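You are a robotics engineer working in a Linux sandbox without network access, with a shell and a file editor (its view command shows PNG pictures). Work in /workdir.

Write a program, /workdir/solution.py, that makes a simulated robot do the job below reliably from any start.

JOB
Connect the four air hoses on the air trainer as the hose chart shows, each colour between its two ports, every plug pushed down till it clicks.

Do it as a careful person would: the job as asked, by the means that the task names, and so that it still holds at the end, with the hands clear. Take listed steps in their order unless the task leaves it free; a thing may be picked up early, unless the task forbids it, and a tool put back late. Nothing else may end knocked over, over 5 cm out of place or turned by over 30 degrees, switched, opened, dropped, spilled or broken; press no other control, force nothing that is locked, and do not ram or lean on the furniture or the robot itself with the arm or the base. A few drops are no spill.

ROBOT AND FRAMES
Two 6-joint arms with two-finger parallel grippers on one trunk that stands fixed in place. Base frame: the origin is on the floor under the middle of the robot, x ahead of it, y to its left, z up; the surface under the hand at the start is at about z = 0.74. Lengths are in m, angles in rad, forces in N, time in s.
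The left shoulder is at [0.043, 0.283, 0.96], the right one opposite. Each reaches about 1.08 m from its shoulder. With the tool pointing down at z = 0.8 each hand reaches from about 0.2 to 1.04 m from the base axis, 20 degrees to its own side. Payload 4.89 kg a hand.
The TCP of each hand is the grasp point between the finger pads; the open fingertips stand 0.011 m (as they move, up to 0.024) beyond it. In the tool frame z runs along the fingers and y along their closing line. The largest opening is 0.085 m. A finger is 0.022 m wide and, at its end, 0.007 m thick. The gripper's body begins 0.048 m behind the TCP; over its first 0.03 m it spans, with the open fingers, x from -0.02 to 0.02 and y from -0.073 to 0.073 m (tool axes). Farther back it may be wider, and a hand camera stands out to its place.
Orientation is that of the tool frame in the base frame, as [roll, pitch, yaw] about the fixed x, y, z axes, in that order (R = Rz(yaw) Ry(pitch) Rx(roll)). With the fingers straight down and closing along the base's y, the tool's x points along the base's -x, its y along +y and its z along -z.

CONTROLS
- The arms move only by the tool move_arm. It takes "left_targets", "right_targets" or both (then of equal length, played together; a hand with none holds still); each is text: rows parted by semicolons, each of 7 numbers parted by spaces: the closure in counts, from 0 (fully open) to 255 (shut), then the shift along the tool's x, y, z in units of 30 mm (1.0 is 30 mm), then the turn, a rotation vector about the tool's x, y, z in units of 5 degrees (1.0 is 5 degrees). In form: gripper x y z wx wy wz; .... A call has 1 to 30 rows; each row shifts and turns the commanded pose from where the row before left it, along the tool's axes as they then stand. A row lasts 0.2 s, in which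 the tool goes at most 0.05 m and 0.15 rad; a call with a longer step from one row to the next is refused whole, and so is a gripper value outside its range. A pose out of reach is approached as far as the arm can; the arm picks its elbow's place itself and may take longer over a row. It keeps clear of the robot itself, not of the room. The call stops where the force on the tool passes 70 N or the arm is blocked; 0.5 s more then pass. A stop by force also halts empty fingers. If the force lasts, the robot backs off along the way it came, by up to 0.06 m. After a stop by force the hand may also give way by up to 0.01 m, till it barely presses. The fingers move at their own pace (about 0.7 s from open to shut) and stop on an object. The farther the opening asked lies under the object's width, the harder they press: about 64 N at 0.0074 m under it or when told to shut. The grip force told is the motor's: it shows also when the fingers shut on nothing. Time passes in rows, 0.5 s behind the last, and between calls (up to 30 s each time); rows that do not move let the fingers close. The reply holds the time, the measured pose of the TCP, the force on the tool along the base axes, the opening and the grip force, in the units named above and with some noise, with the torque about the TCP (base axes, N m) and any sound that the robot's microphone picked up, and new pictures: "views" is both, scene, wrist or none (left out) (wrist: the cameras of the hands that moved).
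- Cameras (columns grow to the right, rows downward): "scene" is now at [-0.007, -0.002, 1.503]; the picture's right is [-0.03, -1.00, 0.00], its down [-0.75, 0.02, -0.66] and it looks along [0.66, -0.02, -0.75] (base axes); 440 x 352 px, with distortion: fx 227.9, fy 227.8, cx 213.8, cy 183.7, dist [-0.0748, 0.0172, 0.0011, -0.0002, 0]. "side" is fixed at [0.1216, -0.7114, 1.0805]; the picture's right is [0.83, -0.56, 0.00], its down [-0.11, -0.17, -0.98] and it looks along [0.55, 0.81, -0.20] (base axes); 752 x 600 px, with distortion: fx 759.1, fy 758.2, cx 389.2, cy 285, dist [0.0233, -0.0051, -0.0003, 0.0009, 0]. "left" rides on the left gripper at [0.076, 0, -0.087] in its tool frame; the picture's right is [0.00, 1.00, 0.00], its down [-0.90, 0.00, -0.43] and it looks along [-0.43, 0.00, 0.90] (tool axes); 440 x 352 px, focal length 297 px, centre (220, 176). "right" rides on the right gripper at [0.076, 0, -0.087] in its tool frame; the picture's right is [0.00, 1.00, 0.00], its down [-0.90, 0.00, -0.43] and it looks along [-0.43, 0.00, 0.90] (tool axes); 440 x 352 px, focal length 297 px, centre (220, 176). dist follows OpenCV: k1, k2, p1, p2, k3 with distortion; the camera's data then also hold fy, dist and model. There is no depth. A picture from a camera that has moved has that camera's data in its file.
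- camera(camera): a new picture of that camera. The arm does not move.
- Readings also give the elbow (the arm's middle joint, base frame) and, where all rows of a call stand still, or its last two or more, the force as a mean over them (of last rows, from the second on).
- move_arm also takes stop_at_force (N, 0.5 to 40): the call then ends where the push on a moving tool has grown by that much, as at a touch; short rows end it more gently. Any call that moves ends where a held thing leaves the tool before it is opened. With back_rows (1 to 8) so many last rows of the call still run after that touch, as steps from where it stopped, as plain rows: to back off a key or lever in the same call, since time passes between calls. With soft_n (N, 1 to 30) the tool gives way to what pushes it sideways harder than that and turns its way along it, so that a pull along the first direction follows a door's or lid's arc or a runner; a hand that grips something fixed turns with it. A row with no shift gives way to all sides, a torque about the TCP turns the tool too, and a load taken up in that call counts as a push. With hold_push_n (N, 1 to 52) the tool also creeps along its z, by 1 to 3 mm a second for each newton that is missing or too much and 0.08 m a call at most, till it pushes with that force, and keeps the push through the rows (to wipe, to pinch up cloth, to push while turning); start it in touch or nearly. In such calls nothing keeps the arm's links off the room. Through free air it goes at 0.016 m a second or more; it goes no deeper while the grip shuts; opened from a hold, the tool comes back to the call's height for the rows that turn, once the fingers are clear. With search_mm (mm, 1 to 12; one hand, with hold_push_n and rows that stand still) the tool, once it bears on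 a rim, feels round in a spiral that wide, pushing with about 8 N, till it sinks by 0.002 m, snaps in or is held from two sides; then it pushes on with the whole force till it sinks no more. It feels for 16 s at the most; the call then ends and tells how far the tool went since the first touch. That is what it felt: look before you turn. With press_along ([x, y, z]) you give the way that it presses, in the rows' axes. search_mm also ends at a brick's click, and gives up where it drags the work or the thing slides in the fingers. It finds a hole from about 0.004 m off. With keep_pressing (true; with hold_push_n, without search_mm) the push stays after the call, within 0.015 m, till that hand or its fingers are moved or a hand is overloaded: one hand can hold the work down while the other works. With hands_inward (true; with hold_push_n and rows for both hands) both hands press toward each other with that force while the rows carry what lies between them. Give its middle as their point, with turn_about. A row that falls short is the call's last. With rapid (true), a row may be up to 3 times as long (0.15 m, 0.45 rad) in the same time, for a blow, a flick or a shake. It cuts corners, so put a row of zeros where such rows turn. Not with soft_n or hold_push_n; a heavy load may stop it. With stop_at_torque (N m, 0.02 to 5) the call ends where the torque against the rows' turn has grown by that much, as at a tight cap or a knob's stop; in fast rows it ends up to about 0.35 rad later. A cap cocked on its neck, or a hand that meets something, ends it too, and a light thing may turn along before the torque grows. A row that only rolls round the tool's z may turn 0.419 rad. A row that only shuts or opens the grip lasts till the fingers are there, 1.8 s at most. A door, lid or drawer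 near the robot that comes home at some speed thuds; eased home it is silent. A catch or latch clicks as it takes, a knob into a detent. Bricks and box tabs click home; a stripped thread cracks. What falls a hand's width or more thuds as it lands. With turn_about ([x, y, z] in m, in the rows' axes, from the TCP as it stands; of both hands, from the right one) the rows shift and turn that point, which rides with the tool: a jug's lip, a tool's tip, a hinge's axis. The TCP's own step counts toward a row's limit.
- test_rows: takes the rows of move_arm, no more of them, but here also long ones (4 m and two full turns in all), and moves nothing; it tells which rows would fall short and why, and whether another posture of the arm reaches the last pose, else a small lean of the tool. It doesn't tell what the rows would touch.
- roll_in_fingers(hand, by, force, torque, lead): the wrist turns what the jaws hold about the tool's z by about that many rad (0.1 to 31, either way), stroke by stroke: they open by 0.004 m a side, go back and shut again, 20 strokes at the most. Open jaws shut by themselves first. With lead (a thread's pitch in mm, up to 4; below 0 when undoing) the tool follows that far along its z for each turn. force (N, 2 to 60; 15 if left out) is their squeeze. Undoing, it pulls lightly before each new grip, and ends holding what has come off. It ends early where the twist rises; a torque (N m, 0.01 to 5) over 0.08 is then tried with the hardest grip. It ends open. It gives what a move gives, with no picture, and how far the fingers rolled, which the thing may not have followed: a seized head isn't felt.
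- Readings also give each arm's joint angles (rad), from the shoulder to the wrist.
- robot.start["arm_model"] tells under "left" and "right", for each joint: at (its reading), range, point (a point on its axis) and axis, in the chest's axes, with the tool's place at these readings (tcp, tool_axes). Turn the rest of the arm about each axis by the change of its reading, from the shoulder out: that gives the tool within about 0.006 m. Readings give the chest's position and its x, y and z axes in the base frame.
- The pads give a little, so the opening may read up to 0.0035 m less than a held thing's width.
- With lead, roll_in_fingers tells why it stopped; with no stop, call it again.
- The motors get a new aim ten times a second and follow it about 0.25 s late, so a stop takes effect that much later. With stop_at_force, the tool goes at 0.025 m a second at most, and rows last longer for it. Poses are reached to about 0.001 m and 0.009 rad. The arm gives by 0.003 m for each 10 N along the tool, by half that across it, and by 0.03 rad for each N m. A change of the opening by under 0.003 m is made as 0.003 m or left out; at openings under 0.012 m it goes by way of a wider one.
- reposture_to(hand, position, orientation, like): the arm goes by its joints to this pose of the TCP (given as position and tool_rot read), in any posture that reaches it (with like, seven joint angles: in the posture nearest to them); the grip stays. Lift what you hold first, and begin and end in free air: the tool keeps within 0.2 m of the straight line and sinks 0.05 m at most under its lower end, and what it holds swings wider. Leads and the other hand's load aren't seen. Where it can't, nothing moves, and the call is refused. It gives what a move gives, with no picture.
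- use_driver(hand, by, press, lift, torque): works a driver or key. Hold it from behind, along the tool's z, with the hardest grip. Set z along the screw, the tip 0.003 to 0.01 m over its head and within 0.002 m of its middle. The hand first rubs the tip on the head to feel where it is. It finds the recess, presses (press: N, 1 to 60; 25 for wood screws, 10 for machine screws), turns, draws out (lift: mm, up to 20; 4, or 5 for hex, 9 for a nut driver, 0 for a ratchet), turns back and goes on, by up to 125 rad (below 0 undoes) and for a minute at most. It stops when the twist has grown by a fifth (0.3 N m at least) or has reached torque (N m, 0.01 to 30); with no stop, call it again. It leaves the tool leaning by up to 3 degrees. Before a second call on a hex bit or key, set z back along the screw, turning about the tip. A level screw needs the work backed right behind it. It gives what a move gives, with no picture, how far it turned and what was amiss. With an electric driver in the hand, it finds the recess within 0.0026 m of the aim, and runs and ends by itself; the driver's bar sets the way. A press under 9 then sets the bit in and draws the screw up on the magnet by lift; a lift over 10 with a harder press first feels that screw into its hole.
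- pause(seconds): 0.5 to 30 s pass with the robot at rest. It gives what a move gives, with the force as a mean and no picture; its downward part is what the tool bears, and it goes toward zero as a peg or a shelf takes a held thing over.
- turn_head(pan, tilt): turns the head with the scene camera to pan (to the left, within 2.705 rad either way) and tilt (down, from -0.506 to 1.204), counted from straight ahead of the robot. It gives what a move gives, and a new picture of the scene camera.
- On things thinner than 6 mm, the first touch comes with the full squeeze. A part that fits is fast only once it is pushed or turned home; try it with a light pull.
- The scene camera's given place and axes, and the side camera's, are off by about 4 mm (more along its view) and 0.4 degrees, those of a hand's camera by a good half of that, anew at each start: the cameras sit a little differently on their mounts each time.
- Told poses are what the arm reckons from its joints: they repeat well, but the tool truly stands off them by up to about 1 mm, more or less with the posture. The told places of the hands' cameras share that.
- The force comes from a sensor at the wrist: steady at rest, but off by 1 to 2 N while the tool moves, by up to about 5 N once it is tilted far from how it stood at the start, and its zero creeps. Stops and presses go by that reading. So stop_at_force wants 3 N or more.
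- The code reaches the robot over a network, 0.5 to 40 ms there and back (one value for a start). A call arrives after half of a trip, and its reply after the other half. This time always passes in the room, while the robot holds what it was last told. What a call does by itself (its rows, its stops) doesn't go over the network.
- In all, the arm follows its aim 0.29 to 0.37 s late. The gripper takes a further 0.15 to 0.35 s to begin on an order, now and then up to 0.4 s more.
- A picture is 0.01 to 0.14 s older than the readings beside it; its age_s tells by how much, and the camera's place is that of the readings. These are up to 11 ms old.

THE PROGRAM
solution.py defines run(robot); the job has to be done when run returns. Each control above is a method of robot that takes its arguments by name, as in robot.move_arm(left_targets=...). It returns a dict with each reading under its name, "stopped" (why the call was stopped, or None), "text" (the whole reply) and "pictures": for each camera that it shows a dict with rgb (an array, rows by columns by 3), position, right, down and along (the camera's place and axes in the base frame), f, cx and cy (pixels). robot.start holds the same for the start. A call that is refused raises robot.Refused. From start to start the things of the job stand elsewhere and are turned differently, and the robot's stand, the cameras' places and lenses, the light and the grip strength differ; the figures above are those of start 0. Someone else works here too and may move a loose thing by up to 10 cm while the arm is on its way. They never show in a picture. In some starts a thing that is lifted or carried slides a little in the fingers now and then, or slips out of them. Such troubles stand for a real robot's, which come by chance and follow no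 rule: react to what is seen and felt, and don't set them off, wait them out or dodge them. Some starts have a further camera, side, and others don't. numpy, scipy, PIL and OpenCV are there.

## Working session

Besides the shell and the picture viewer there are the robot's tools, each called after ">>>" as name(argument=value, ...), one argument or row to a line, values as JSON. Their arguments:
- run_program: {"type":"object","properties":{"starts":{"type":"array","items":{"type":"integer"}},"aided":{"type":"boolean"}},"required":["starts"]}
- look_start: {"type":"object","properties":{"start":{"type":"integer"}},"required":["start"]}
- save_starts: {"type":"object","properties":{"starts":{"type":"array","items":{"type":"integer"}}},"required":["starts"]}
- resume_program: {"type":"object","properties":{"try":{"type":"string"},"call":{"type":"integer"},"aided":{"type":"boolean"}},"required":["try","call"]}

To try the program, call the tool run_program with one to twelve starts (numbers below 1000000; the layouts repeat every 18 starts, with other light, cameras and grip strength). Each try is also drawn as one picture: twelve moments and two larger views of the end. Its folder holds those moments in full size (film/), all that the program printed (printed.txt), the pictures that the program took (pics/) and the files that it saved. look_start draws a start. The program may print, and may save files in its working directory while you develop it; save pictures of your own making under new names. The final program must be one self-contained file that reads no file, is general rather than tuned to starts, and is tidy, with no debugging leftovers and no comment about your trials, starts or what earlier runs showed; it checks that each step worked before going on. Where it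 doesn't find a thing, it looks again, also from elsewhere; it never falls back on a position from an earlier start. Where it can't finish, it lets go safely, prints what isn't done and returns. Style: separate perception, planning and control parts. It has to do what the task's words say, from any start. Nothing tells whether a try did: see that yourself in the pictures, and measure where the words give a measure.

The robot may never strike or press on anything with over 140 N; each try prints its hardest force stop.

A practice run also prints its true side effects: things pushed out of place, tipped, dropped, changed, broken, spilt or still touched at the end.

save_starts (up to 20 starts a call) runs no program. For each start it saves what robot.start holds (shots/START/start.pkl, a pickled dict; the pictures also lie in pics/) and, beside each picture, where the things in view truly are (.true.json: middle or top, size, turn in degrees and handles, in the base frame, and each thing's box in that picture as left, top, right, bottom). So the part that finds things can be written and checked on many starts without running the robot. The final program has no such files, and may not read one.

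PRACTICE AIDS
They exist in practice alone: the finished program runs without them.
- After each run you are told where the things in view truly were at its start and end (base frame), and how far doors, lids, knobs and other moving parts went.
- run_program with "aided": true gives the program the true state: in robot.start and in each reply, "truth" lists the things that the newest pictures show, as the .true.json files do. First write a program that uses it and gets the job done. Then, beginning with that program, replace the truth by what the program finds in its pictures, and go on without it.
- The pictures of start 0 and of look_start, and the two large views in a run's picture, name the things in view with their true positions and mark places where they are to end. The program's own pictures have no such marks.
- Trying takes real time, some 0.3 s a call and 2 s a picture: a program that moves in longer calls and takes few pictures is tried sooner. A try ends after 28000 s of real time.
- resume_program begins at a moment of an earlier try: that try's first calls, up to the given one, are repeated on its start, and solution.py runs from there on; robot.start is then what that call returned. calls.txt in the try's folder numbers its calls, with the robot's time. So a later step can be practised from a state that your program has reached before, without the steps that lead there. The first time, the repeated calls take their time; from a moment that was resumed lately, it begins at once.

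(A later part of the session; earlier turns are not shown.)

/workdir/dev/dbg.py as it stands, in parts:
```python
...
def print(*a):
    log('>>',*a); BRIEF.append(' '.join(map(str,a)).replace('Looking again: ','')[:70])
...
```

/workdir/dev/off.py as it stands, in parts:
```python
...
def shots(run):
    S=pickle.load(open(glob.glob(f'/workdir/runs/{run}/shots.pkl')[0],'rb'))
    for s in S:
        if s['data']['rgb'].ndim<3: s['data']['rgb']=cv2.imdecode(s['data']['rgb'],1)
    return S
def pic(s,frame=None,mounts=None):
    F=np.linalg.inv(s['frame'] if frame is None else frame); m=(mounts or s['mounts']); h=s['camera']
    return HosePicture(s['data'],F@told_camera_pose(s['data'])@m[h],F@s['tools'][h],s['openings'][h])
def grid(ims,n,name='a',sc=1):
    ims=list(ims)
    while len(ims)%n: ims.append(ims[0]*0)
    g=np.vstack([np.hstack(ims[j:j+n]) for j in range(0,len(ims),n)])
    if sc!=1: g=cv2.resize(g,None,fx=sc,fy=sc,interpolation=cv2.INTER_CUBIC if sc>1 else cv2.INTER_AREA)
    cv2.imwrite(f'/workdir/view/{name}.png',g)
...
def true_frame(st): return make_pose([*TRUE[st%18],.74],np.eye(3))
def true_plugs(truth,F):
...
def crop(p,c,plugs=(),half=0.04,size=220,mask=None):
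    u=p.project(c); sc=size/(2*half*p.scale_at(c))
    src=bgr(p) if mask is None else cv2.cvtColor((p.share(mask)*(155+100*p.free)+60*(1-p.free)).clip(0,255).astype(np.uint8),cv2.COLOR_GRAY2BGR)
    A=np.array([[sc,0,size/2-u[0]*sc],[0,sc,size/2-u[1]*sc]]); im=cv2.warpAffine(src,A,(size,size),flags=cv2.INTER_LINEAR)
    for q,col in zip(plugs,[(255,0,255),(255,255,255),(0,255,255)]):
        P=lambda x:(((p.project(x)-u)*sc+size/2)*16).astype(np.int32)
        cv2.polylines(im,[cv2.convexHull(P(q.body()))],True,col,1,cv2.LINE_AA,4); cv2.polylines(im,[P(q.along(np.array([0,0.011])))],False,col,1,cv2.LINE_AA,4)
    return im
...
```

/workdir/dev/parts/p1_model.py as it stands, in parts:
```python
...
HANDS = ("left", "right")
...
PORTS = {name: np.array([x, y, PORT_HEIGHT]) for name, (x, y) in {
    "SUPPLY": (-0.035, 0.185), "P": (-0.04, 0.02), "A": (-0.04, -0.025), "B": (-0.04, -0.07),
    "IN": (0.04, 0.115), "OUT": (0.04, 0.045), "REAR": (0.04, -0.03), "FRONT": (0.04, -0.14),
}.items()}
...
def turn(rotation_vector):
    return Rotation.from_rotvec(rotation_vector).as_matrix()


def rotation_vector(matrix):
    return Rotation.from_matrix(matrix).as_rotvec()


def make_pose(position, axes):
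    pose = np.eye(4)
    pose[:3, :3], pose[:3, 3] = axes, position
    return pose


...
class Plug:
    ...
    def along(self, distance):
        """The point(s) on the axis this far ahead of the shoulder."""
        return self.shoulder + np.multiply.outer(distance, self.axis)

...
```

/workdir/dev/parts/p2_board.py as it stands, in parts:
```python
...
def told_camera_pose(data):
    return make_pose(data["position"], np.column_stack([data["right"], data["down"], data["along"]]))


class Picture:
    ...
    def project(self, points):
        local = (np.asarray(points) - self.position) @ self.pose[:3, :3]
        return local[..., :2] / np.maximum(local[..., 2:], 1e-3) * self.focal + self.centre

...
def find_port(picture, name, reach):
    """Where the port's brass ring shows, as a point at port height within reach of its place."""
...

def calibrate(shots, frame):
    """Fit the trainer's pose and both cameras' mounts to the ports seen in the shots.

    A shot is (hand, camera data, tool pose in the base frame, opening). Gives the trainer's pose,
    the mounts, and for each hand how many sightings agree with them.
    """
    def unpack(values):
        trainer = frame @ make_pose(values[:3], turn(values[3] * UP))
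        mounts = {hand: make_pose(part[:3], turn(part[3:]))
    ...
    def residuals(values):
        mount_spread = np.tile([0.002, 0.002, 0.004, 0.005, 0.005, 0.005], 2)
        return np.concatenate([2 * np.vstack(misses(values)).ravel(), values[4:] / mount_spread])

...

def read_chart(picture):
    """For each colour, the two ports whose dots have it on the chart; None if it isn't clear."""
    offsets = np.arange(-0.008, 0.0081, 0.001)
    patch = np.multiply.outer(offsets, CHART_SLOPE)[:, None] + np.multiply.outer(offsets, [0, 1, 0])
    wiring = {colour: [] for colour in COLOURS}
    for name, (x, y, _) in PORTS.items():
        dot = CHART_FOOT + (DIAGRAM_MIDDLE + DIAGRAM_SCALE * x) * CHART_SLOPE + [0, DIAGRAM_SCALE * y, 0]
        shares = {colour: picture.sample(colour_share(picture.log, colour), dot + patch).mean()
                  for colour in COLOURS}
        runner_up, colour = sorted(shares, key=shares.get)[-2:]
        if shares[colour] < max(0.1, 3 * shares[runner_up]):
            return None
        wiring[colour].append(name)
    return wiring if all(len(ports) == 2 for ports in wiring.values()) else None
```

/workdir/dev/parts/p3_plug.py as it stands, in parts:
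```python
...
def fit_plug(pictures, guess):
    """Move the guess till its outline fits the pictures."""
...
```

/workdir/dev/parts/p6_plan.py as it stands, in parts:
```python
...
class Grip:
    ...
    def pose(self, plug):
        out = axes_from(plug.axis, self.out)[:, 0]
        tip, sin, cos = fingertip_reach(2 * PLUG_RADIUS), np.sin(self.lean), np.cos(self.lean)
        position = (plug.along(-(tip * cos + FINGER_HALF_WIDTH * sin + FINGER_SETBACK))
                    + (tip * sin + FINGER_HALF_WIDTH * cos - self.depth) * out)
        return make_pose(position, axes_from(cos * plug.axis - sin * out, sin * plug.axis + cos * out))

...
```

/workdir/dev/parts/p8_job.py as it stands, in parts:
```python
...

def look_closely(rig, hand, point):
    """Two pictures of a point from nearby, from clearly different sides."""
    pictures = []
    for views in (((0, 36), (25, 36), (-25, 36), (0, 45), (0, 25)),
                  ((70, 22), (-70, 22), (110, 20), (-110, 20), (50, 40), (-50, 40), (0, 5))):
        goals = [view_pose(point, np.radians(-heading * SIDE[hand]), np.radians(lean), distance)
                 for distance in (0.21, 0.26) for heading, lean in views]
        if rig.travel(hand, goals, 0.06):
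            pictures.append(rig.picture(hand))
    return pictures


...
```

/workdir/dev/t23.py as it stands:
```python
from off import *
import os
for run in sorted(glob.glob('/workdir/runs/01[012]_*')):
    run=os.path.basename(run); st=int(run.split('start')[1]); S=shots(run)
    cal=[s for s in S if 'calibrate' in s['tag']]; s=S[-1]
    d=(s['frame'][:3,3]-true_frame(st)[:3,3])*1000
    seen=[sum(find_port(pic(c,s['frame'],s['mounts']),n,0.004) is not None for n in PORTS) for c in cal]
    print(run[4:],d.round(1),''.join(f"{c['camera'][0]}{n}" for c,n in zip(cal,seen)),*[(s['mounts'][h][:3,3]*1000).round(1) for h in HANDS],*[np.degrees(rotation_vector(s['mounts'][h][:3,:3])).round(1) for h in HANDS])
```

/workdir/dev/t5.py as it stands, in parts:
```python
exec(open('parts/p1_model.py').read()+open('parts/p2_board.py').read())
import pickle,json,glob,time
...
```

View /workdir/view/a.png

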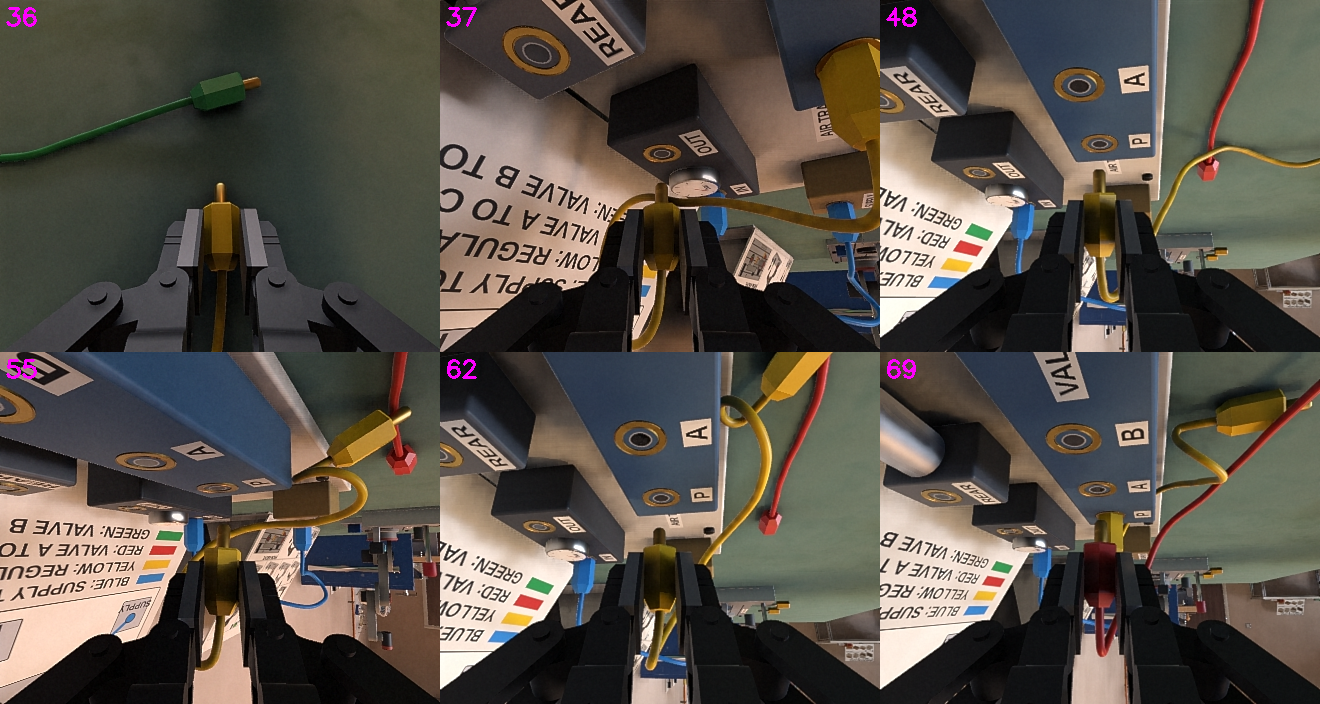

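```bash
cd /workdir/runs; awk '$1>=1682 && $1<=1696' 012_start13/log.txt | cut -c1-100; echo; awk '$1>=190 && $1<=212' 012_start13/log.txt | cut -c1-100; echo; awk '$1>=993 && $1<=1035' 012_start13/log.txt | cut -c1-100;  awk '$1>=568 && $1<=610' 012_start13/log.txt | cut -c1-100; cd ../dev; python3 - <<'E'
from off import *
S=shots('012_start13')
for t in S[48]['truth']:
    if 'yellow' in t['name']: print(t)
E
```

```text
1682.9 #119 fit_held -> <yellow S[ 3.3  0.  34.1] a[ 0.58 -0.    0.82] m0.68>
1686.0 #119       z [34.9 29.6 83.4] F [-0.4  1.8 -0.8] M [-0.13 -0.09 -0.07]
1687.7 #119       z [34.4 29.3 79.2] F [-3.7  1.1  4.1] M [-0.02  0.09  0.02]
1689.2 #119       z [34.2 29.4 76.5] F [-2.9 -0.8  8.6] M [-0.07  0.02  0.  ]
1690.7 #119       z [34.1 29.  75.7] F [-4.4 -1.2 15.8] M [0.08 0.07 0.03]
1692.2 #119       z [34.1 29.  74.2] F [-6.4 -1.1 22.7] M [0.13 0.09 0.05]
1693.7 #119    NOTE heard: snap
1693.7 #119       z [34.6 29.4 70.3] F [-4.5 -0.9 27.4] M [ 0.34  -0.041  0.04 ]
1695.7 #119       z [34.9 29.6 70.5] F [ 0.8  1.5 -0.6] M [ 0.14 -0.05  0.  ]
1695.7 #119 press -> click
1695.7 #119 insert OUT 1.222 -> None
1695.7 #119 OFFSET right OUT 70 0.9 -0.3 0.9

 191.1 #24 fit_held -> <blue S[ 5.7  0.  33.1] a[ 0.67 -0.    0.74] m0.54>
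 194.3 #24       z [31.3 99.7 82.7] F [ 1.   1.1 -0.2] M [-0.08  0.14  0.12]
 196.0 #24       z [31.2 99.8 79.1] F [-0.7  2.3  6.5] M [0.03 0.1  0.08]
 197.5 #24       z [31.2 99.4 78.9] F [-2.8  4.3 16.8] M [0.25 0.06 0.09]
 199.0 #24       z [31.4 99.7 79.1] F [1.1 2.  2.6] M [-0.01  0.06  0.06]
 199.0 #24 press -> rim
 202.5 #24       z [ 33.1 101.7  82.6] F [ 0.9  0.8 -0.8] M [0.01 0.09 0.11]
 204.2 #24       z [ 32.2 101.6  77.4] F [-1.6  1.5  3.9] M [0.11 0.17 0.16]
 205.7 #24       z [ 32.2 101.6  74.7] F [-2.2  2.5  7.9] M [0.25 0.13 0.17]
 207.2 #24       z [ 32.3 101.   74.1] F [-3.7  4.2 15.1] M [0.34  0.099 0.17 ]
 208.7 #24       z [ 31.8 101.1  72.6] F [-1.7  2.4 21.5] M [0.42  0.029 0.17 ]
 210.2 #24    NOTE heard: snap
 210.2 #24       z [ 31.8 100.9  68.6] F [-2.7  3.6 27.2] M [ 0.49  -0.041  0.15 ]
 211.9 #24       z [ 32.  101.   68.7] F [ 3.6  0.4 -0.4] M [ 0.04 -0.01  0.06]
 211.9 #24 press -> click
 211.9 #24 insert IN 1.047 -> None
 211.9 #24 OFFSET left IN 60 2.0 -0.2 0.5

 993.1 #70 fit_held -> <red S[ 9.3  0.  32.9] a[0.76 0.   0.64] m0.66>
 996.2 #70       z [-42.6 -42.9  82.4] F [ 0.2  2.5 -1.5] M [-0.1  -0.05 -0.03]
 997.9 #70       z [-42.7 -43.1  76.8] F [0.8 2.7 1.4] M [-0.01 -0.02  0.03]
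 999.4 #70       z [-42.6 -43.2  75. ] F [-1.6  0.7  8.4] M [ 0.06 -0.    0.  ]
1000.9 #70       z [-42.7 -43.8  73.8] F [-1.2  0.1 17.8] M [ 0.21 -0.07 -0.01]
1002.4 #70       z [-42.5 -43.5  74. ] F [1.1 3.9 0.2] M [-0.03 -0.04  0.02]
1002.4 #70 press -> rim
1006.1 #70       z [-43.2 -41.1  85.2] F [ 0.2  3.1 -1.5] M [-0.07 -0.04 -0.04]
1007.8 #70       z [-43.4 -41.4  78.8] F [-0.3  2.   0.4] M [-0.09 -0.1  -0.08]
1009.3 #70       z [-42.5 -42.4  76.4] F [1.5 0.3 5.1] M [ 0.03 -0.12 -0.05]
1010.8 #70       z [-42.5 -42.6  74.7] F [-0.3  0.4 13.2] M [ 0.1  -0.09 -0.04]
1012.4 #70       z [-42.7 -42.8  74. ] F [-2.4 -0.1 23.1] M [ 0.35  -0.131 -0.08 ]
1013.9 #70       z [-42.7 -43.4  72.9] F [-4.6 -2.5 33.8] M [ 0.58  -0.051  0.04 ]
1015.4 #70       z [-43.  -43.5  71.1] F [-5.5 -1.2 41.2] M [ 0.78  -0.021  0.08 ]
1016.9 #70       z [-42.9 -43.5  67.8] F [-4.7 -3.3 44. ] M [ 0.86  -0.121 -0.02 ]
1018.1 #70    STOP right stopped in row 4 (right hand): the force on the tool passed its limit at 70
1018.1 #70       z [-43.  -43.9  64.2] F [-4.2 -5.4 44.8] M [-0.02  0.03 -0.08]
1018.1 #70 press -> stuck
1022.0 #70 pull_out right -> None
1024.8 #70       z [-43.3 -45.9  81.6] F [ 0.6  2.6 -1.1] M [-0.1   0.03  0.07]
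1026.5 #70       z [-43.4 -45.6  75.2] F [-0.1  2.9 -1.3] M [-0.08 -0.08 -0.09]
1028.0 #70       z [-43.4 -45.7  73.5] F [-1.6  2.9  7.4] M [ 0.04 -0.01 -0.03]
1029.6 #70       z [-43.6 -45.9  73.3] F [-1.   2.8 17.1] M [ 0.25 -0.12 -0.1 ]
1031.1 #70       z [-44.1 -45.4  73.4] F [ 0.2  2.8 -0.3] M [-0.03 -0.03  0.01]
1031.1 #70 press -> rim
1034.8 #70       z [-42.1 -38.6  82.7] F [-0.2  2.6 -1.6] M [-0.1  -0.07 -0.06]
 568.4 #49 fit_held -> <yellow S[ 5.6 -0.  33.8] a[ 0.67 -0.    0.74] m0.61>
 571.6 #49       z [-43.2   2.3  83.3] F [ 0.1  2.2 -0.8] M [-0.15 -0.05 -0.02]
 573.3 #49       z [-42.9   1.9  80.8] F [-2.7  1.1 10.4] M [ 0.11 -0.01  0.01]
 574.8 #49       z [-43.1   1.7  80.6] F [-1.4  0.8 21. ] M [ 0.29 -0.05  0.04]
 576.3 #49       z [-42.8   2.2  80.8] F [-0.1  3.   2.2] M [ 0.01 -0.05  0.  ]
 576.3 #49 press -> rim
 579.8 #49       z [-43.3   5.2  83. ] F [-0.4  1.6 -1.1] M [-0.03 -0.09 -0.04]
 581.5 #49       z [-42.8   5.2  78.9] F [-1.2  1.8  5.9] M [ 0.05 -0.05 -0.01]
 583.0 #49       z [-42.8   4.7  77.9] F [-2.9  1.9 14.4] M [ 0.12 -0.01  0.  ]
 584.5 #49       z [-42.7   5.1  78.1] F [0.2 3.2 0.5] M [-0.01 -0.1  -0.06]
 584.5 #49 press -> rim
 588.0 #49       z [-43.6   0.4  83. ] F [ 0.4  1.9 -1.1] M [-0.12 -0.01  0.  ]
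 589.8 #49       z [-43.2   0.1  80.9] F [-1.8  0.9 10.6] M [0.   0.1  0.05]
 591.2 #49       z [-43.   -0.   80.7] F [-3.4  1.2 21.7] M [0.26 0.1  0.04]
 592.8 #49       z [-43.   -0.4  81.1] F [0.4 3.1 1.5] M [-0.14  0.    0.  ]
 592.8 #49 press -> rim
 596.5 #49       z [-42.8   7.   83.2] F [ 0.3  1.7 -1.1] M [-0.03 -0.01  0.02]
 598.2 #49       z [-42.4   5.8  78.7] F [1.  0.4 4.8] M [-0.07 -0.04  0.  ]
 599.7 #49       z [-42.2   5.9  77.8] F [-3.2 -0.4 15.1] M [0.03 0.05 0.  ]
 601.2 #49       z [-42.2   6.2  77.9] F [0.5 2.9 0.7] M [-0.05 -0.04 -0.03]
 601.2 #49 press -> rim
 604.7 #49       z [-44.5   3.5  82. ] F [ 0.4  2.  -1.2] M [-0.07  0.04  0.05]
 606.4 #49       z [-44.3   3.3  80.7] F [-1.8  1.  10.4] M [0.09 0.12 0.07]
 607.9 #49       z [-44.1   3.3  80.4] F [-3.4  1.5 21.3] M [0.24 0.11 0.06]
 609.4 #49       z [-44.    3.6  80.7] F [0.3 2.5 0.5] M [-0.05 -0.06 -0.02]
 609.4 #49 press -> rim
{'name': 'yellow air hose', 'centre': [0.604, -0.015, 0.783], 'corners': [[0.669, -0.075, 0.833], [0.668, -0.071, 0.847], [0.501, 0.025, 0.75], [0.501, 0.025, 0.75]], 'top_z': 0.852}
{'name': 'yellow hose plug', 'centre': [0.483, 0.022, 0.749], 'size': [0.015, 0.017, 0.039], 'yaw': -93.0, 'tilt': 86, 'foot_top_z': [0.738, 0.76]}
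{'name': 'yellow hose plug', 'centre': [0.668, -0.08, 0.815], 'size': [0.015, 0.017, 0.039], 'yaw': -10.0, 'tilt': 16, 'foot_top_z': [0.794, 0.837]}
```

```bash
cd /workdir/dev; python3 t23.py; grep -E 'take|STOP|OFFSET|>>' ../runs/012_start8/log.txt | cut -c1-170
```

```text
start0 [ 0.1  0.7 -0.5] l7l6l5l6r7r6r5r7 [-0.7 -1.5  0.1] [-0.4 -0.9 -5.8] [-0.  -0.   0.1] [ 0.2 -0.2  0.3]
start11 [ 0.3 -0.1 -1.3] l8l6l6l5r7r6r5r6 [ 1.6 -1.3 -1.4] [ 1.6 -0.2 -1.3] [-0.2 -0.2  0. ] [ 0.1 -0.4  0.3]
start4 [ 0.2 -0.3  0.5] l7l6l5l7r7r6r5r7 [-0.4 -0.1 -0.7] [-1.5  0.6 -1.3] [ 0.2  0.2 -0. ] [ 0.   0.2 -0.1]
start1 [ 0.2 -0.5  0.3] l7l6l5l7r7r6r5r7 [-0.5 -0.9  2.4] [-0.   0.5 -1.7] [ 0.  -0.1  0. ] [-0.2 -0.1  0.1]
start16 [ 0.3 -0.3 -0.5] l7l6l5l7r7r6r5r7 [-1.1  2.5  3.5] [ 0.5  0.3 -1.9] [ 0.1 -0.2 -0.1] [-0.1  0.2 -0.1]
start2 [ 0.4 -0.   0.2] l7l6l5l7r7r6r5r7 [-0.3  1.8 -0.6] [-0.4 -2.3  2.2] [-0.1 -0.   0. ] [-0.1 -0.2  0. ]
start3 [-0.  -0.4 -1. ] l7l6l5l7r7r6r6r6 [ 0.7 -0.9  4. ] [-1.2  0.  -0.6] [-0.3 -0.   0.3] [ 0.1 -0.4  0.3]
start7 [-0.2  0.1  0.4] l7l6l5l7r7r6r5r7 [-1.6 -0.4 -3.6] [-2.  -1.9  2.4] [-0.1  0.  -0.2] [ 0.  -0.3 -0. ]
start9 [-0.4 -0.1 -0.9] l7l6l5l7r7r6r5r7 [-1.2 -0.1 -1. ] [ 2.3 -0.4 -3.2] [-0.1 -0.1  0.3] [-0.2 -0.3  0.1]
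start12 [-0.5 -0.2 -1. ] l7l6l5l7r7r6r5r7 [ 1.7  0.5 -4.9] [-0.2  0.3 -0.4] [-0.2  0.1 -0.4] [-0.3  0.2 -0.4]
start13 [-0.2 -0.1 -0.4] l7l6l5l7r7r6r5r7 [-1.1 -1.8  1.8] [-0.2  1.   0.4] [ 0.1 -0.  -0. ] [-0.1  0.3 -0.2]
start15 [0.2 0.1 0.3] l7l6l5l7r7r6r5r7 [-1.   1.6  0.8] [ 1.5 -1.8 -0.6] [-0.2 -0.2  0.1] [-0.  0.  0.]
start16 [ 0.4 -0.3 -0.6] l7l6l5l7r7r6r5r7 [-1.   2.5  3.5] [ 0.5  0.4 -1.9] [ 0.1 -0.1 -0.1] [-0.   0.2 -0.1]
start17 [-0.2 -0.6 -0.5] l7l6l5l7r7r5r5r7 [0.3 1.6 0.7] [-1.   1.4 -1.6] [0.1 0.1 0.1] [-0.2  0.   0.1]
start8 [-0.1 -0.1 -2.4] l7l6l5l7r7r6r5r7 [ 0.2 -1.4  1.4] [2.1 0.2 0.1] [-0.3  0.   0.2] [ 0.  -0.2  0.2]
  77.6 #16 take right <blue S[-214.6 -239.5    7.9] a[ 0.01 -1.   -0.  ] m0.91> <grip out[-0.05 -0.    1.  ] lean42 d6.0 o27 c0.0> -> <blue S[ 5.3  0.  34.7] a[0.67 0.   
 135.2 #17 OFFSET right SUPPLY 80 0.6 1.0 0.5
 165.6 #22    STOP left stopped in row 17 (left hand): the force on the tool changed by as much as was asked; the commanded pose now lies on the row's line, as far along 
 167.9 #22 >> Looking again: the fingers met something beside the blue plug.
 194.3 #27    STOP left stopped in row 18 (left hand): the force on the tool changed by as much as was asked; the commanded pose now lies on the row's line, as far along 
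 196.6 #27 >> Looking again: the fingers met something beside the blue plug.
 223.2 #32    STOP left stopped in row 18 (left hand): the force on the tool changed by as much as was asked; the commanded pose now lies on the row's line, as far along 
 225.5 #32 >> Looking again: the fingers met something beside the blue plug.
 254.2 #38 take left <blue S[-221.   265.3    6.2] a[-0.96 -0.3   0.  ] m0.82> <grip out[-0.    0.01  1.  ] lean42 d4.5 o27 c0.7> -> <blue S[ 4.5  0.  37.6] a[ 0.67 -0.  
 310.1 #39 OFFSET left IN 60 4.4 0.7 -0.2
 340.3 #45 take right <yellow S[-264.6 -166.5    8.2] a[ 0.06 -1.   -0.01] m0.85> <grip out[-0.05 -0.02  1.  ] lean42 d6.0 o27 c0.0> -> <yellow S[ 5.4 -0.  34.3] a[ 0.67 
 386.1 #46 OFFSET right P 80 0.8 0.2 2.1
 416.4 #51    STOP left stopped in row 17 (left hand): the force on the tool changed by as much as was asked; the commanded pose now lies on the row's line, as far along 
 418.6 #51 >> Looking again: the fingers met something beside the yellow plug.
 447.7 #57 take left <yellow S[-221.3   99.7    4. ] a[-0.98 -0.19 -0.  ] m0.85> <grip out[-0.    0.01  1.  ] lean42 d3.0 o27 c2.7> -> <yellow S[ 3.7  0.  38.1] a[ 0.67 -
 582.9 #58 >> Looking again: the yellow plug did not click into port OUT.
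 614.9 #64 take left <yellow S[-187.7  -35.3    7.6] a[-0.14 -0.97 -0.2 ] m0.87> <grip out[-0.08 -0.19  0.98] lean42 d6.0 o27 c0.0> -> <yellow S[ 6.7  0.  35.5] a[0.67 0.
 776.0 #65 >> Looking again: the yellow plug did not click into port OUT.
 807.1 #71 take left <yellow S[-184.   -28.8    8.3] a[-0.35 -0.93 -0.1 ] m0.86> <grip out[-0.08 -0.07  0.99] lean42 d6.0 o27 c0.0> -> <yellow S[ 5.6  0.  35.8] a[ 0.67 -
 848.9 #72 OFFSET left OUT 60 3.4 -0.0 -0.4
 881.6 #78 take left <red S[-118.6  229.3    7.9] a[0.06 1.   0.01] m0.90> <grip out[-0.05 -0.01  1.  ] lean42 d6.0 o27 c0.0> -> <red S[ 6.   0.  36.1] a[ 0.67 -0.    0.7
 941.5 #79 OFFSET left A 80 2.5 -0.7 -0.4
 975.0 #85 take left <red S[-184.3   34.9    6.9] a[-0.95 -0.31 -0.  ] m0.86> <grip out[-0.01  0.01  1.  ] lean42 d3.0 o23 c4.6> -> <red S[ 4.5  0.  36.4] a[0.67 0.   0.7
1033.5 #86 OFFSET left REAR 60 4.9 -0.1 -0.8
1064.7 #92 take right <green S[-132.5 -159.1    7.9] a[ 0.15 -0.99 -0.01] m0.93> <grip out[-0.05 -0.02  1.  ] lean42 d6.0 o27 c0.0> -> <green S[ 6.  0. 35.] a[ 0.67 -0.  
1151.7 #93 OFFSET right B 80 1.3 -0.8 1.4
1184.3 #99 take left <green S[-223.7   14.8    6.2] a[-0.94 -0.34 -0.  ] m0.84> <grip out[-0.01  0.02  1.  ] lean42 d4.5 o27 c0.7> -> <green S[ 3.9  0.  37. ] a[ 0.67 -0.
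1359.7 #100 >> Looking again: the green plug did not click into port FRONT.
1388.5 #106 take right <green S[-193.  -139.4    7.5] a[-0.9   0.05 -0.43] m0.94> <grip out[-0.43  0.02  0.9 ] lean42 d6.0 o27 c0.0> -> <green S[ 5.6 -0.  33.9] a[0.67 0.
1424.5 #107 >> Looking again: the green plug is not plainly seen in the fingers.
1452.7 #113 take right <green S[-195.3 -131.6    7.8] a[-0.88  0.17 -0.44] m0.93> <grip out[-0.44  0.07  0.9 ] lean42 d6.0 o27 c0.0> -> <green S[ 5.2  0.  33.9] a[0.67 0.
1489.0 #114 >> Looking again: the green plug is not plainly seen in the fingers.
1516.5 #120 take right <green S[-187.8 -129.     7.2] a[-0.91  0.25 -0.33] m0.92> <grip out[-0.32  0.07  0.94] lean42 d6.0 o27 c0.0> -> <green S[ 5.3  0.  34. ] a[0.67 0.
1544.5 #121 OFFSET right FRONT 60 1.5 -1.1 0.2
1567.0 #125 >> All four hoses are connected.
```

```bash
cd /workdir/dev; cat > t24.py <<'E'
# plug position errors (close looks) with calibration variants
from off import *
import os,re
from multiprocessing import Pool
src=open('parts/p2_board.py').read()
cal=src[src.index('def calibrate('):src.index('def read_chart')]
exec(cal.replace('def calibrate(shots, frame)','def calz(shots, frame, z)').replace('values[4:] / mount_spread]','values[4:] / mount_spread, [(frame[2,3]+values[2]-z)/0.0003]]'))
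def one(run):
    run=os.path.basename(run); st=int(run.split('start')[1]); S=shots(run)
    C=[(s['camera'],s['data'],s['tools'][s['camera']],s['openings'][s['camera']]) for s in S if 'calibrate' in s['tag']]
    out=[run[4:]]
    for var in (0,1):
        frame,mounts=(S[-1]['frame'],S[-1]['mounts']) if var==0 else calz(C,S[-1]['frame'],0.74)[:2]
        E={h:[] for h in HANDS}
        for i,s in enumerate(S):
            if s['tag'].endswith('take') and S[i-1]['tag'].endswith('look_closely') and S[i-2]['tag'].endswith('look_closely') and S[i-1]['camera']==s['camera']:
                P=[pic(S[j],frame,mounts) for j in (i-2,i-1,i)]
                tcp=P[2].tool[:3,3]
                T=sorted(true_plugs(s['truth'],frame),key=lambda t:np.linalg.norm(t.middle-tcp+[0,0,0.06]))
                if not T or abs(T[0].axis[2])>0.15 or np.linalg.norm(T[0].middle-tcp+[0,0,0.06])>0.04: continue
                q=fit_plug(P,T[0]); d=(q.along(-0.0085)-T[0].along(-0.0085))*1000
                E[s['camera']].append((d[2],d@T[0].axis))
        out.append(' '.join(f"{h[0]}{np.median(E[h],axis=0).round(1)}" for h in HANDS if E[h]))
    return ' | '.join(out)
with Pool(8) as p: print('\n'.join(p.map(one,sorted(glob.glob('/workdir/runs/01[012]_*')))))
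E
nproc; time python3 t24.py
```

```text
2
start0 | l[-0.8 -0.3] r[ 0.  -0.4] | l[-0.3 -0.5] r[ 0.4 -0.6]
start11 | l[-2.  -0.4] r[-0.8 -0.3] | l[-0.8 -0.9] r[ 0.3 -0.8]
start4 | l[-0.  -1.5] r[ 0.1 -0.9] | l[-0.3 -1.4] r[-0.2 -0.8]
start1 | l[ 0.6 -0.5] r[-0.  -1.1] | l[ 0.3 -0.4] r[-0.3 -0.9]
start16 | l[-0.2 -1.2] r[-0.8 -0.5] | l[ 0.1 -1.4] r[-0.3 -0.6]
start2 | l[-0.  -1.4] r[ 0.2 -1.7] | l[-0.2 -1.3] r[ 0.1 -1.6]
start3 | l[-1.3 -0.1] r[-0.8 -0. ] | l[-0.6 -0.4] r[-0.  -0.5]
start7 | l[ 0.4 -0.3] r[ 0.8 -0.8] | l[ 0.1 -0.1] r[ 0.5 -0.6]
start9 | l[-1.5 -0.1] r[-0.7 -0.3] | l[-0.8 -0.3] r[-0.1 -0.6]
start12 | l[-1.7  0.3] r[-0.2 -0.1] | l[-1.  -0.2] r[ 0.5 -0.5]
start13 | l[-0.9  0.5] r[-0.  -0.1] | l[-0.6  0.3] r[ 0.3 -0.2]
start15 | l[ 0.8 -1.4] r[ 0.8 -1.4] | l[ 0.6 -1.3] r[ 0.6 -1.3]
start16 | l[ 0.5 -0.9] r[-0.9 -0.4] | l[ 0.9 -1.1] r[-0.4 -0.7]
start17 | l[ 0.5 -0.1] r[-0.6 -0.5] | l[ 0.9 -0.4] r[-0.3 -0.7]
start8 | l[-4.8  0.1] r[-1.7  0. ] | l[-3.5 -0.4] r[-0.5 -0.6]
real	1m44.854s
user	3m16.692s
sys	0m1.580s
```

```bash
cd /workdir/dev; cat > t25.py <<'E'
from off import *
import os
for run in sys.argv[1:]:
    st=int(run.split('start')[1]); S=shots(run); F=true_frame(st)
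    for h in HANDS:
        C=[s for s in S if s['camera']==h]
        print(run,h,{k:v for k,v in C[0]['data'].items() if k not in('rgb','position','right','down','along')})
        # all sightings of ports in all shots of this hand, true frame
        obs=[]
        for s in C:
            p=pic(s); 
            for n in PORTS:
                f=find_port(p,n,0.004)
                if f is not None: obs.append((s,n,p.project(f)))
        def res(v,free):
            M=make_pose(v[:3],turn(v[3:6])); out=[]
            for s,n,px in obs:
                d=s['data']; pose=np.linalg.inv(F)@told_camera_pose(d)@M; l=(PORTS[n]+v[7:10]*free[1]-pose[:3,3])@pose[:3,:3]
                out.append(l[:2]/l[2]*np.array([d['f'],d.get('fy',d['f'])])*(1+v[6]*free[0])+[d['cx']-.5,d['cy']-.5]-px)
            return np.ravel(out)
        for free in ((0,0),(1,0),(0,1),(1,1)):
            r=least_squares(res,np.zeros(10),args=(free,),loss='soft_l1',x_scale=0.003)
            print('  ',len(obs),free,(r.x[:3]*1000).round(1),np.degrees(r.x[3:6]).round(2),'f%',round(r.x[6]*100,2),(r.x[7:]*1000).round(1),'med',np.median(np.abs(r.fun)).round(2))
E
python3 t25.py 012_start8 012_start12 010_start11
```

```text
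012_start8 left {'f': 297.4, 'cx': 220.0, 'cy': 176.0, 'age_s': 0.071}
   20 (0, 0) [1.4 2.  0.1] [ 0.09 -0.04  0.17] f% 0.0 [0. 0. 0.] med 0.31
   20 (1, 0) [ 1.5  1.8 -1.5] [-0.04 -0.07  0.11] f% 1.3 [0. 0. 0.] med 0.27
   20 (0, 1) [0.8 1.1 1.7] [-0.04  0.25 -0.03] f% -3.0 [ 0.7  1.2 -1.2] med 0.16
   20 (1, 1) [0.9 1.1 1.4] [-0.04  0.21 -0.04] f% 0.2 [ 0.7  1.1 -1.1] med 0.17
012_start8 right {'f': 297.4, 'cx': 220.0, 'cy': 176.0, 'age_s': 0.083}
   36 (0, 0) [-0.2  2.3 -0.8] [-0.05  0.19 -0.16] f% 0.0 [0. 0. 0.] med 0.12
   36 (1, 0) [-0.2  2.3 -0.9] [-0.06  0.19 -0.16] f% 0.06 [0. 0. 0.] med 0.13
   36 (0, 1) [ 1.9 -1.7  1. ] [-0.15 -0.09 -0.17] f% 3.0 [-1.5 -0.1 -3.7] med 0.08
   36 (1, 1) [ 1.4 -2.8  0.3] [-0.29 -0.04 -0.13] f% 0.51 [-1.2 -0.2 -4.5] med 0.08
012_start12 left {'f': 297.4, 'cx': 220.0, 'cy': 176.0, 'age_s': 0.05}
   16 (0, 0) [ 1.   1.6 -5.3] [-0.2   0.14 -0.17] f% 0.0 [0. 0. 0.] med 0.26
   16 (1, 0) [ 1.   1.6 -5.3] [-0.2   0.14 -0.17] f% 0.03 [0. 0. 0.] med 0.26
   16 (0, 1) [ 2.1  1.5 -5.6] [-0.09 -0.02 -0.25] f% -0.3 [-1.  -0.  -0.2] med 0.12
   16 (1, 1) [ 2.2  1.9 -5.3] [-0.06 -0.02 -0.23] f% -0.32 [-1.   0.1  0.2] med 0.09
012_start12 right {'f': 297.4, 'cx': 220.0, 'cy': 176.0, 'age_s': 0.024}
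   42 (0, 0) [-0.3  2.  -0.8] [-0.21  0.13 -0.26] f% 0.0 [0. 0. 0.] med 0.17
   42 (1, 0) [-0.2  2.1  0.6] [-0.17  0.1  -0.25] f% -0.69 [0. 0. 0.] med 0.17
   42 (0, 1) [-0.4  0.5 -0.3] [-0.35  0.02 -0.24] f% 4.14 [ 0.1 -0.8 -0.9] med 0.1
   42 (1, 1) [-0.2  1.2  0.3] [-0.27 -0.   -0.25] f% -0.44 [ 0.  -0.8 -0.3] med 0.09
010_start11 left {'f': 297.4, 'cx': 220.0, 'cy': 176.0, 'age_s': 0.098}
   38 (0, 0) [ 2.   0.5 -2.8] [-0.   -0.24 -0.38] f% 0.0 [0. 0. 0.] med 0.29
   38 (1, 0) [ 2.1  0.5 -3.2] [-0.01 -0.26 -0.38] f% 0.25 [0. 0. 0.] med 0.3
   38 (0, 1) [ 1.1 -0.1 -1.9] [-0.13  0.02 -0.46] f% 3.14 [ 0.7  0.3 -0.4] med 0.19
   38 (1, 1) [ 1.1 -0.2 -2. ] [-0.13  0.02 -0.46] f% 0.07 [ 0.7  0.3 -0.5] med 0.2
010_start11 right {'f': 297.4, 'cx': 220.0, 'cy': 176.0, 'age_s': 0.091}
   21 (0, 0) [-0.9  0.1 -1.1] [-0.11  0.14  0.02] f% 0.0 [0. 0. 0.] med 0.18
   21 (1, 0) [-0.9 -0.  -2.2] [-0.16  0.17  0.02] f% 0.59 [0. 0. 0.] med 0.15
   21 (0, 1) [ 1.5 -2.4 -0.4] [-0.15 -0.26 -0.19] f% -4.16 [-1.6 -0.4 -2.1] med 0.09
   21 (1, 1) [ 1.5 -2.5 -0.5] [-0.17 -0.26 -0.18] f% 0.07 [-1.5 -0.4 -2.2] med 0.09
```

```bash
cd /workdir/dev; cat > t26.py <<'E'
from off import *
S=shots(sys.argv[1]); st=int(sys.argv[1].split('start')[1]); ims=[]
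for i in map(int,sys.argv[2:]):
    s=S[i]; P=[pic(S[j]) for j in (i-2,i-1,i)]; print([S[j]['tag'].split('/')[-1]+S[j]['camera'][0] for j in (i-2,i-1,i)])
    tcp=P[2].tool[:3,3]
    T=sorted(true_plugs(s['truth'],s['frame']),key=lambda t:np.linalg.norm(t.middle-tcp+[0,0,0.06]))[0]
    q=fit_plug(P,T); print(T.shoulder*1000,q.shoulder*1000,q.match,[p.pose[:3,2].round(2) for p in P])
    ims+=[crop(p,T.middle,[q,T],0.03) for p in P]+[crop(p,T.middle,[q,T],0.03,mask=T.colour) for p in P]
grid(ims,6)
E
python3 t26.py 012_start8 36 55 97
```

```text
['look_closelyl', 'look_closelyl', 'takel']
[-220.9411  264.2561    9.4435] [-221.3294  264.3142    4.9337] 0.790836139654356 [array([ 0.71, -0.  , -0.7 ]), array([ 0.18, -0.49, -0.85]), array([-0.36, -0.13, -0.93])]
['look_closelyl', 'look_closelyl', 'takel']
[-221.8608   97.6764    9.4435] [-222.024    99.2159    3.9802] 0.8320546466599299 [array([ 0.71,  0.01, -0.7 ]), array([ 0.18, -0.49, -0.85]), array([-0.37, -0.08, -0.93])]
['look_closelyl', 'look_closelyl', 'takel']
[-223.9795   13.6741    9.4435] [-223.8858   13.8011    4.5935] 0.7969709422365633 [array([ 0.71,  0.  , -0.7 ]), array([ 0.18, -0.49, -0.85]), array([-0.35, -0.14, -0.93])]
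```

View /workdir/view/a.png

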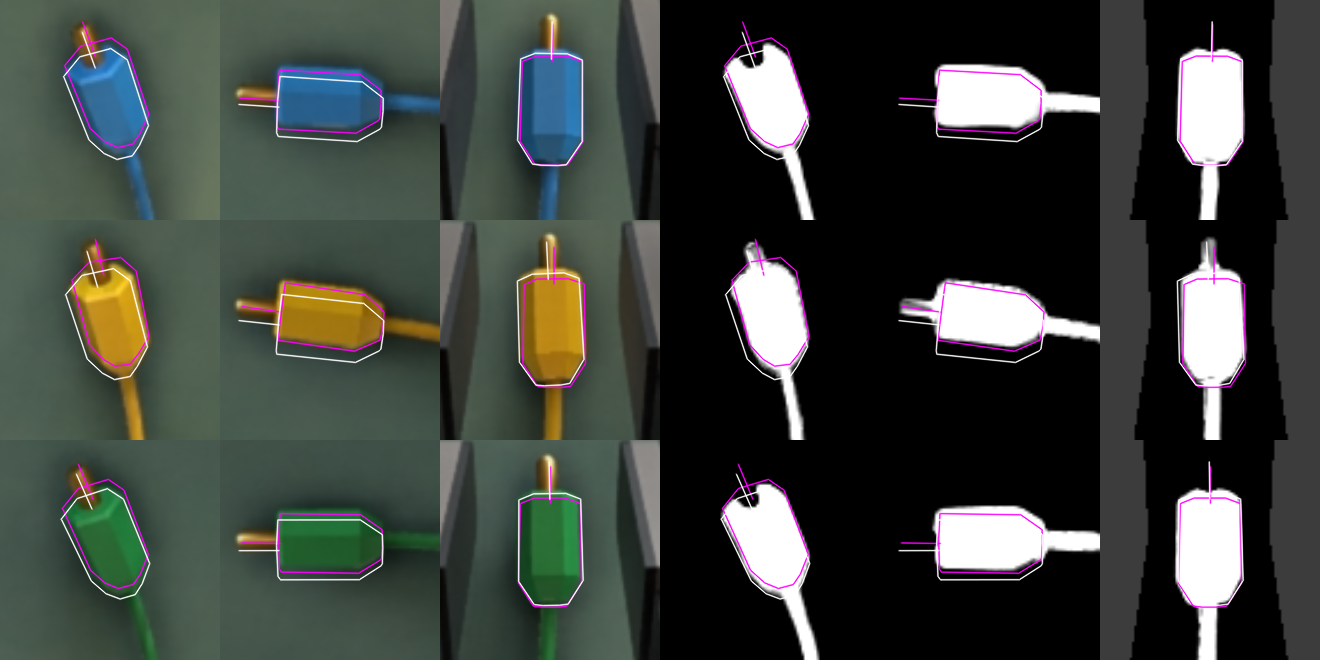

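```bash
cd /workdir/dev; cat > t25.py <<'E'
from off import *
import os
for run in sys.argv[1:]:
    st=int(run.split('start')[1]); S=shots(run); F=true_frame(st)
    for h in HANDS:
        C=[s for s in S if s['camera']==h]
        obs=[]
        for k,s in enumerate(C):
            p=pic(s,S[-1]['frame'],S[-1]['mounts']); 
            for n in PORTS:
                f=find_port(p,n,0.005)
                if f is not None: obs.append((s,n,p.project(f),k))
        def res(v,free):
            M=make_pose(v[:3],turn(v[3:6])); out=[]
            for s,n,px,k in obs:
                d=s['data']; pose=np.linalg.inv(F)@told_camera_pose(d)@M; l=(PORTS[n]+v[7:10]*free[1]-pose[:3,3])@pose[:3,:3]
                out.append(l[:2]/l[2]*np.array([d['f'],d.get('fy',d['f'])])*(1+v[6]*free[0])+[d['cx']-.5,d['cy']-.5]-px)
            return np.ravel(out)
        print(run,h,'used',(S[-1]['mounts'][h][:3,3]*1000).round(1),np.degrees(rotation_vector(S[-1]['mounts'][h][:3,:3])).round(2))
        for free in ((0,0),(1,0),(0,1)):
            r=least_squares(res,np.zeros(10),args=(free,),loss='soft_l1',x_scale=0.003)
            print('  ',len(obs),free,(r.x[:3]*1000).round(1),np.degrees(r.x[3:6]).round(2),'f%',round(r.x[6]*100*free[0],2),(r.x[7:]*1000).round(1),'med',np.median(np.abs(r.fun)).round(2))
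            if free==(0,0):
                e=r.fun.reshape(-1,2); ks=np.array([o[3] for o in obs])
                print('     ',' '.join(f"{C[k]['tag'].split('/')[-1][:3]}{(ks==k).sum()}{e[ks==k].mean(0).round(1)}" for k in np.unique(ks)))
E
python3 t25.py 012_start8 012_start12 
```

```text
012_start8 left used [ 0.2 -1.4  1.4] [-0.31  0.03  0.23]
   45 (0, 0) [1.6 1.8 0.2] [ 0.01 -0.14 -0.03] f% 0.0 [0. 0. 0.] med 0.48
      cal7[-0.1 -0.6] cal6[-0.6  1.2] cal5[ 0.9 -0.5] cal7[-0.9  0.5] loo1[ 0.3 -0.5] ins2[ 0.2 -0.6] ins2[-0.3 -0. ] loo2[ 0.1 -0.4] loo1[-0.8  1.3] ins2[0.5 0.2] loo1[ 0.1 -0.5] loo1[-0.6  1.1] ins2[ 0.2 -0.4] ins3[ 1.4 -0. ] ins1[ 0.4 -0.1] ins1[ 0.2 -0.5] loo1[0.3 1.3]
   45 (1, 0) [ 1.8  2.  -0.7] [ 0.06 -0.2  -0.04] f% 0.5 [0. 0. 0.] med 0.45
   45 (0, 1) [0.7 0.9 1.6] [-0.04  0.23  0.  ] f% -0.0 [ 0.8  1.  -1.3] med 0.15
012_start8 right used [2.1 0.2 0.1] [ 0.   -0.24  0.17]
   61 (0, 0) [-0.1  2.5 -1. ] [0.03 0.26 0.05] f% 0.0 [0. 0. 0.] med 0.27
      cal7[ 0.2 -0.4] cal6[-0.7  0.1] cal5[ 1.3 -1.3] cal7[1.3 0.4] loo2[-0.2  0.1] ins1[-0.5  0.5] loo2[0.  0.2] loo2[-0.1  0.1] loo2[-0. -0.] loo2[-0.2 -0.1] loo1[-0.1 -0.2] ins3[-0.7 -0. ] loo2[-0. -0.] loo2[-0.2  0.1] loo1[-0.2 -0.2] loo1[-0.2 -0.3] loo2[-0.2  0.2] loo2[-0.2  0.1] loo2[-0.1  0. ] ins1[-1.1 -0.2] loo1[-0.1  0.2] loo1[-0.1  0. ] ins1[-0.4  0.1] loo1[0.2 0.5] ins1[-0.9  0.4] loo1[-0.1  0.3] ins1[-0.1 -0.1] loo1[-0.1  1.7]
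   61 (1, 0) [-0.1  2.6 -0.4] [0.05 0.25 0.06] f% -0.29 [0. 0. 0.] med 0.26
   61 (0, 1) [ 1.  -0.7 -0.2] [-0.13 -0.06 -0.1 ] f% -0.0 [-0.9 -0.8 -2.5] med 0.09
012_start12 left used [ 1.7  0.5 -4.9] [-0.23  0.09 -0.36]
   29 (0, 0) [ 0.9  1.5 -5.1] [-0.25  0.24 -0.2 ] f% 0.0 [0. 0. 0.] med 0.29
      cal7[-0.3  0.2] cal6[1.2 0. ] cal5[-0.8 -0.4] cal7[0.5 0.1] loo1[-0.7  0. ] ins1[-1.3 -0.5] ins2[-0.6 -0. ]
   29 (1, 0) [ 1.2  1.8 -6.3] [-0.19  0.18 -0.21] f% 0.57 [0. 0. 0.] med 0.32
   29 (0, 1) [ 2.2  0.7 -5.3] [-0.17  0.   -0.26] f% -0.0 [-1.1  0.1 -0.8] med 0.08
012_start12 right used [-0.2  0.3 -0.4] [-0.33  0.17 -0.4 ]
   54 (0, 0) [-0.3  2.  -0.8] [-0.2   0.15 -0.24] f% 0.0 [0. 0. 0.] med 0.21
      cal7[ 0.1 -0.3] cal6[-0.1  0.2] cal5[-0.2 -0.6] cal7[ 0.6 -0.1] loo2[-0.2  0.2] loo2[-0.1  0.3] loo2[-0.2  0.3] ins3[-0.2  0.4] loo1[-0.2  0.1] ins1[ 0.1 -0.2] loo2[-0.5  0.1] loo2[ 0.2 -0.2] loo1[-0.2  0.2] ins3[-0.2  0.3] loo2[-0.1  0.3] loo1[-0.2 -0.1] ins1[-0.2 -0.2] loo2[-0.2  0.1] loo1[ 0.1 -0.3] loo1[-0.3  0.2] ins1[-0.6  0.2] ins1[0.3 0.1]
   54 (1, 0) [-0.2  2.1  0.6] [-0.17  0.12 -0.23] f% -0.64 [0. 0. 0.] med 0.2
   54 (0, 1) [-0.3  0.7 -0.3] [-0.34  0.04 -0.25] f% -0.0 [ 0.  -0.7 -0.8] med 0.11
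```

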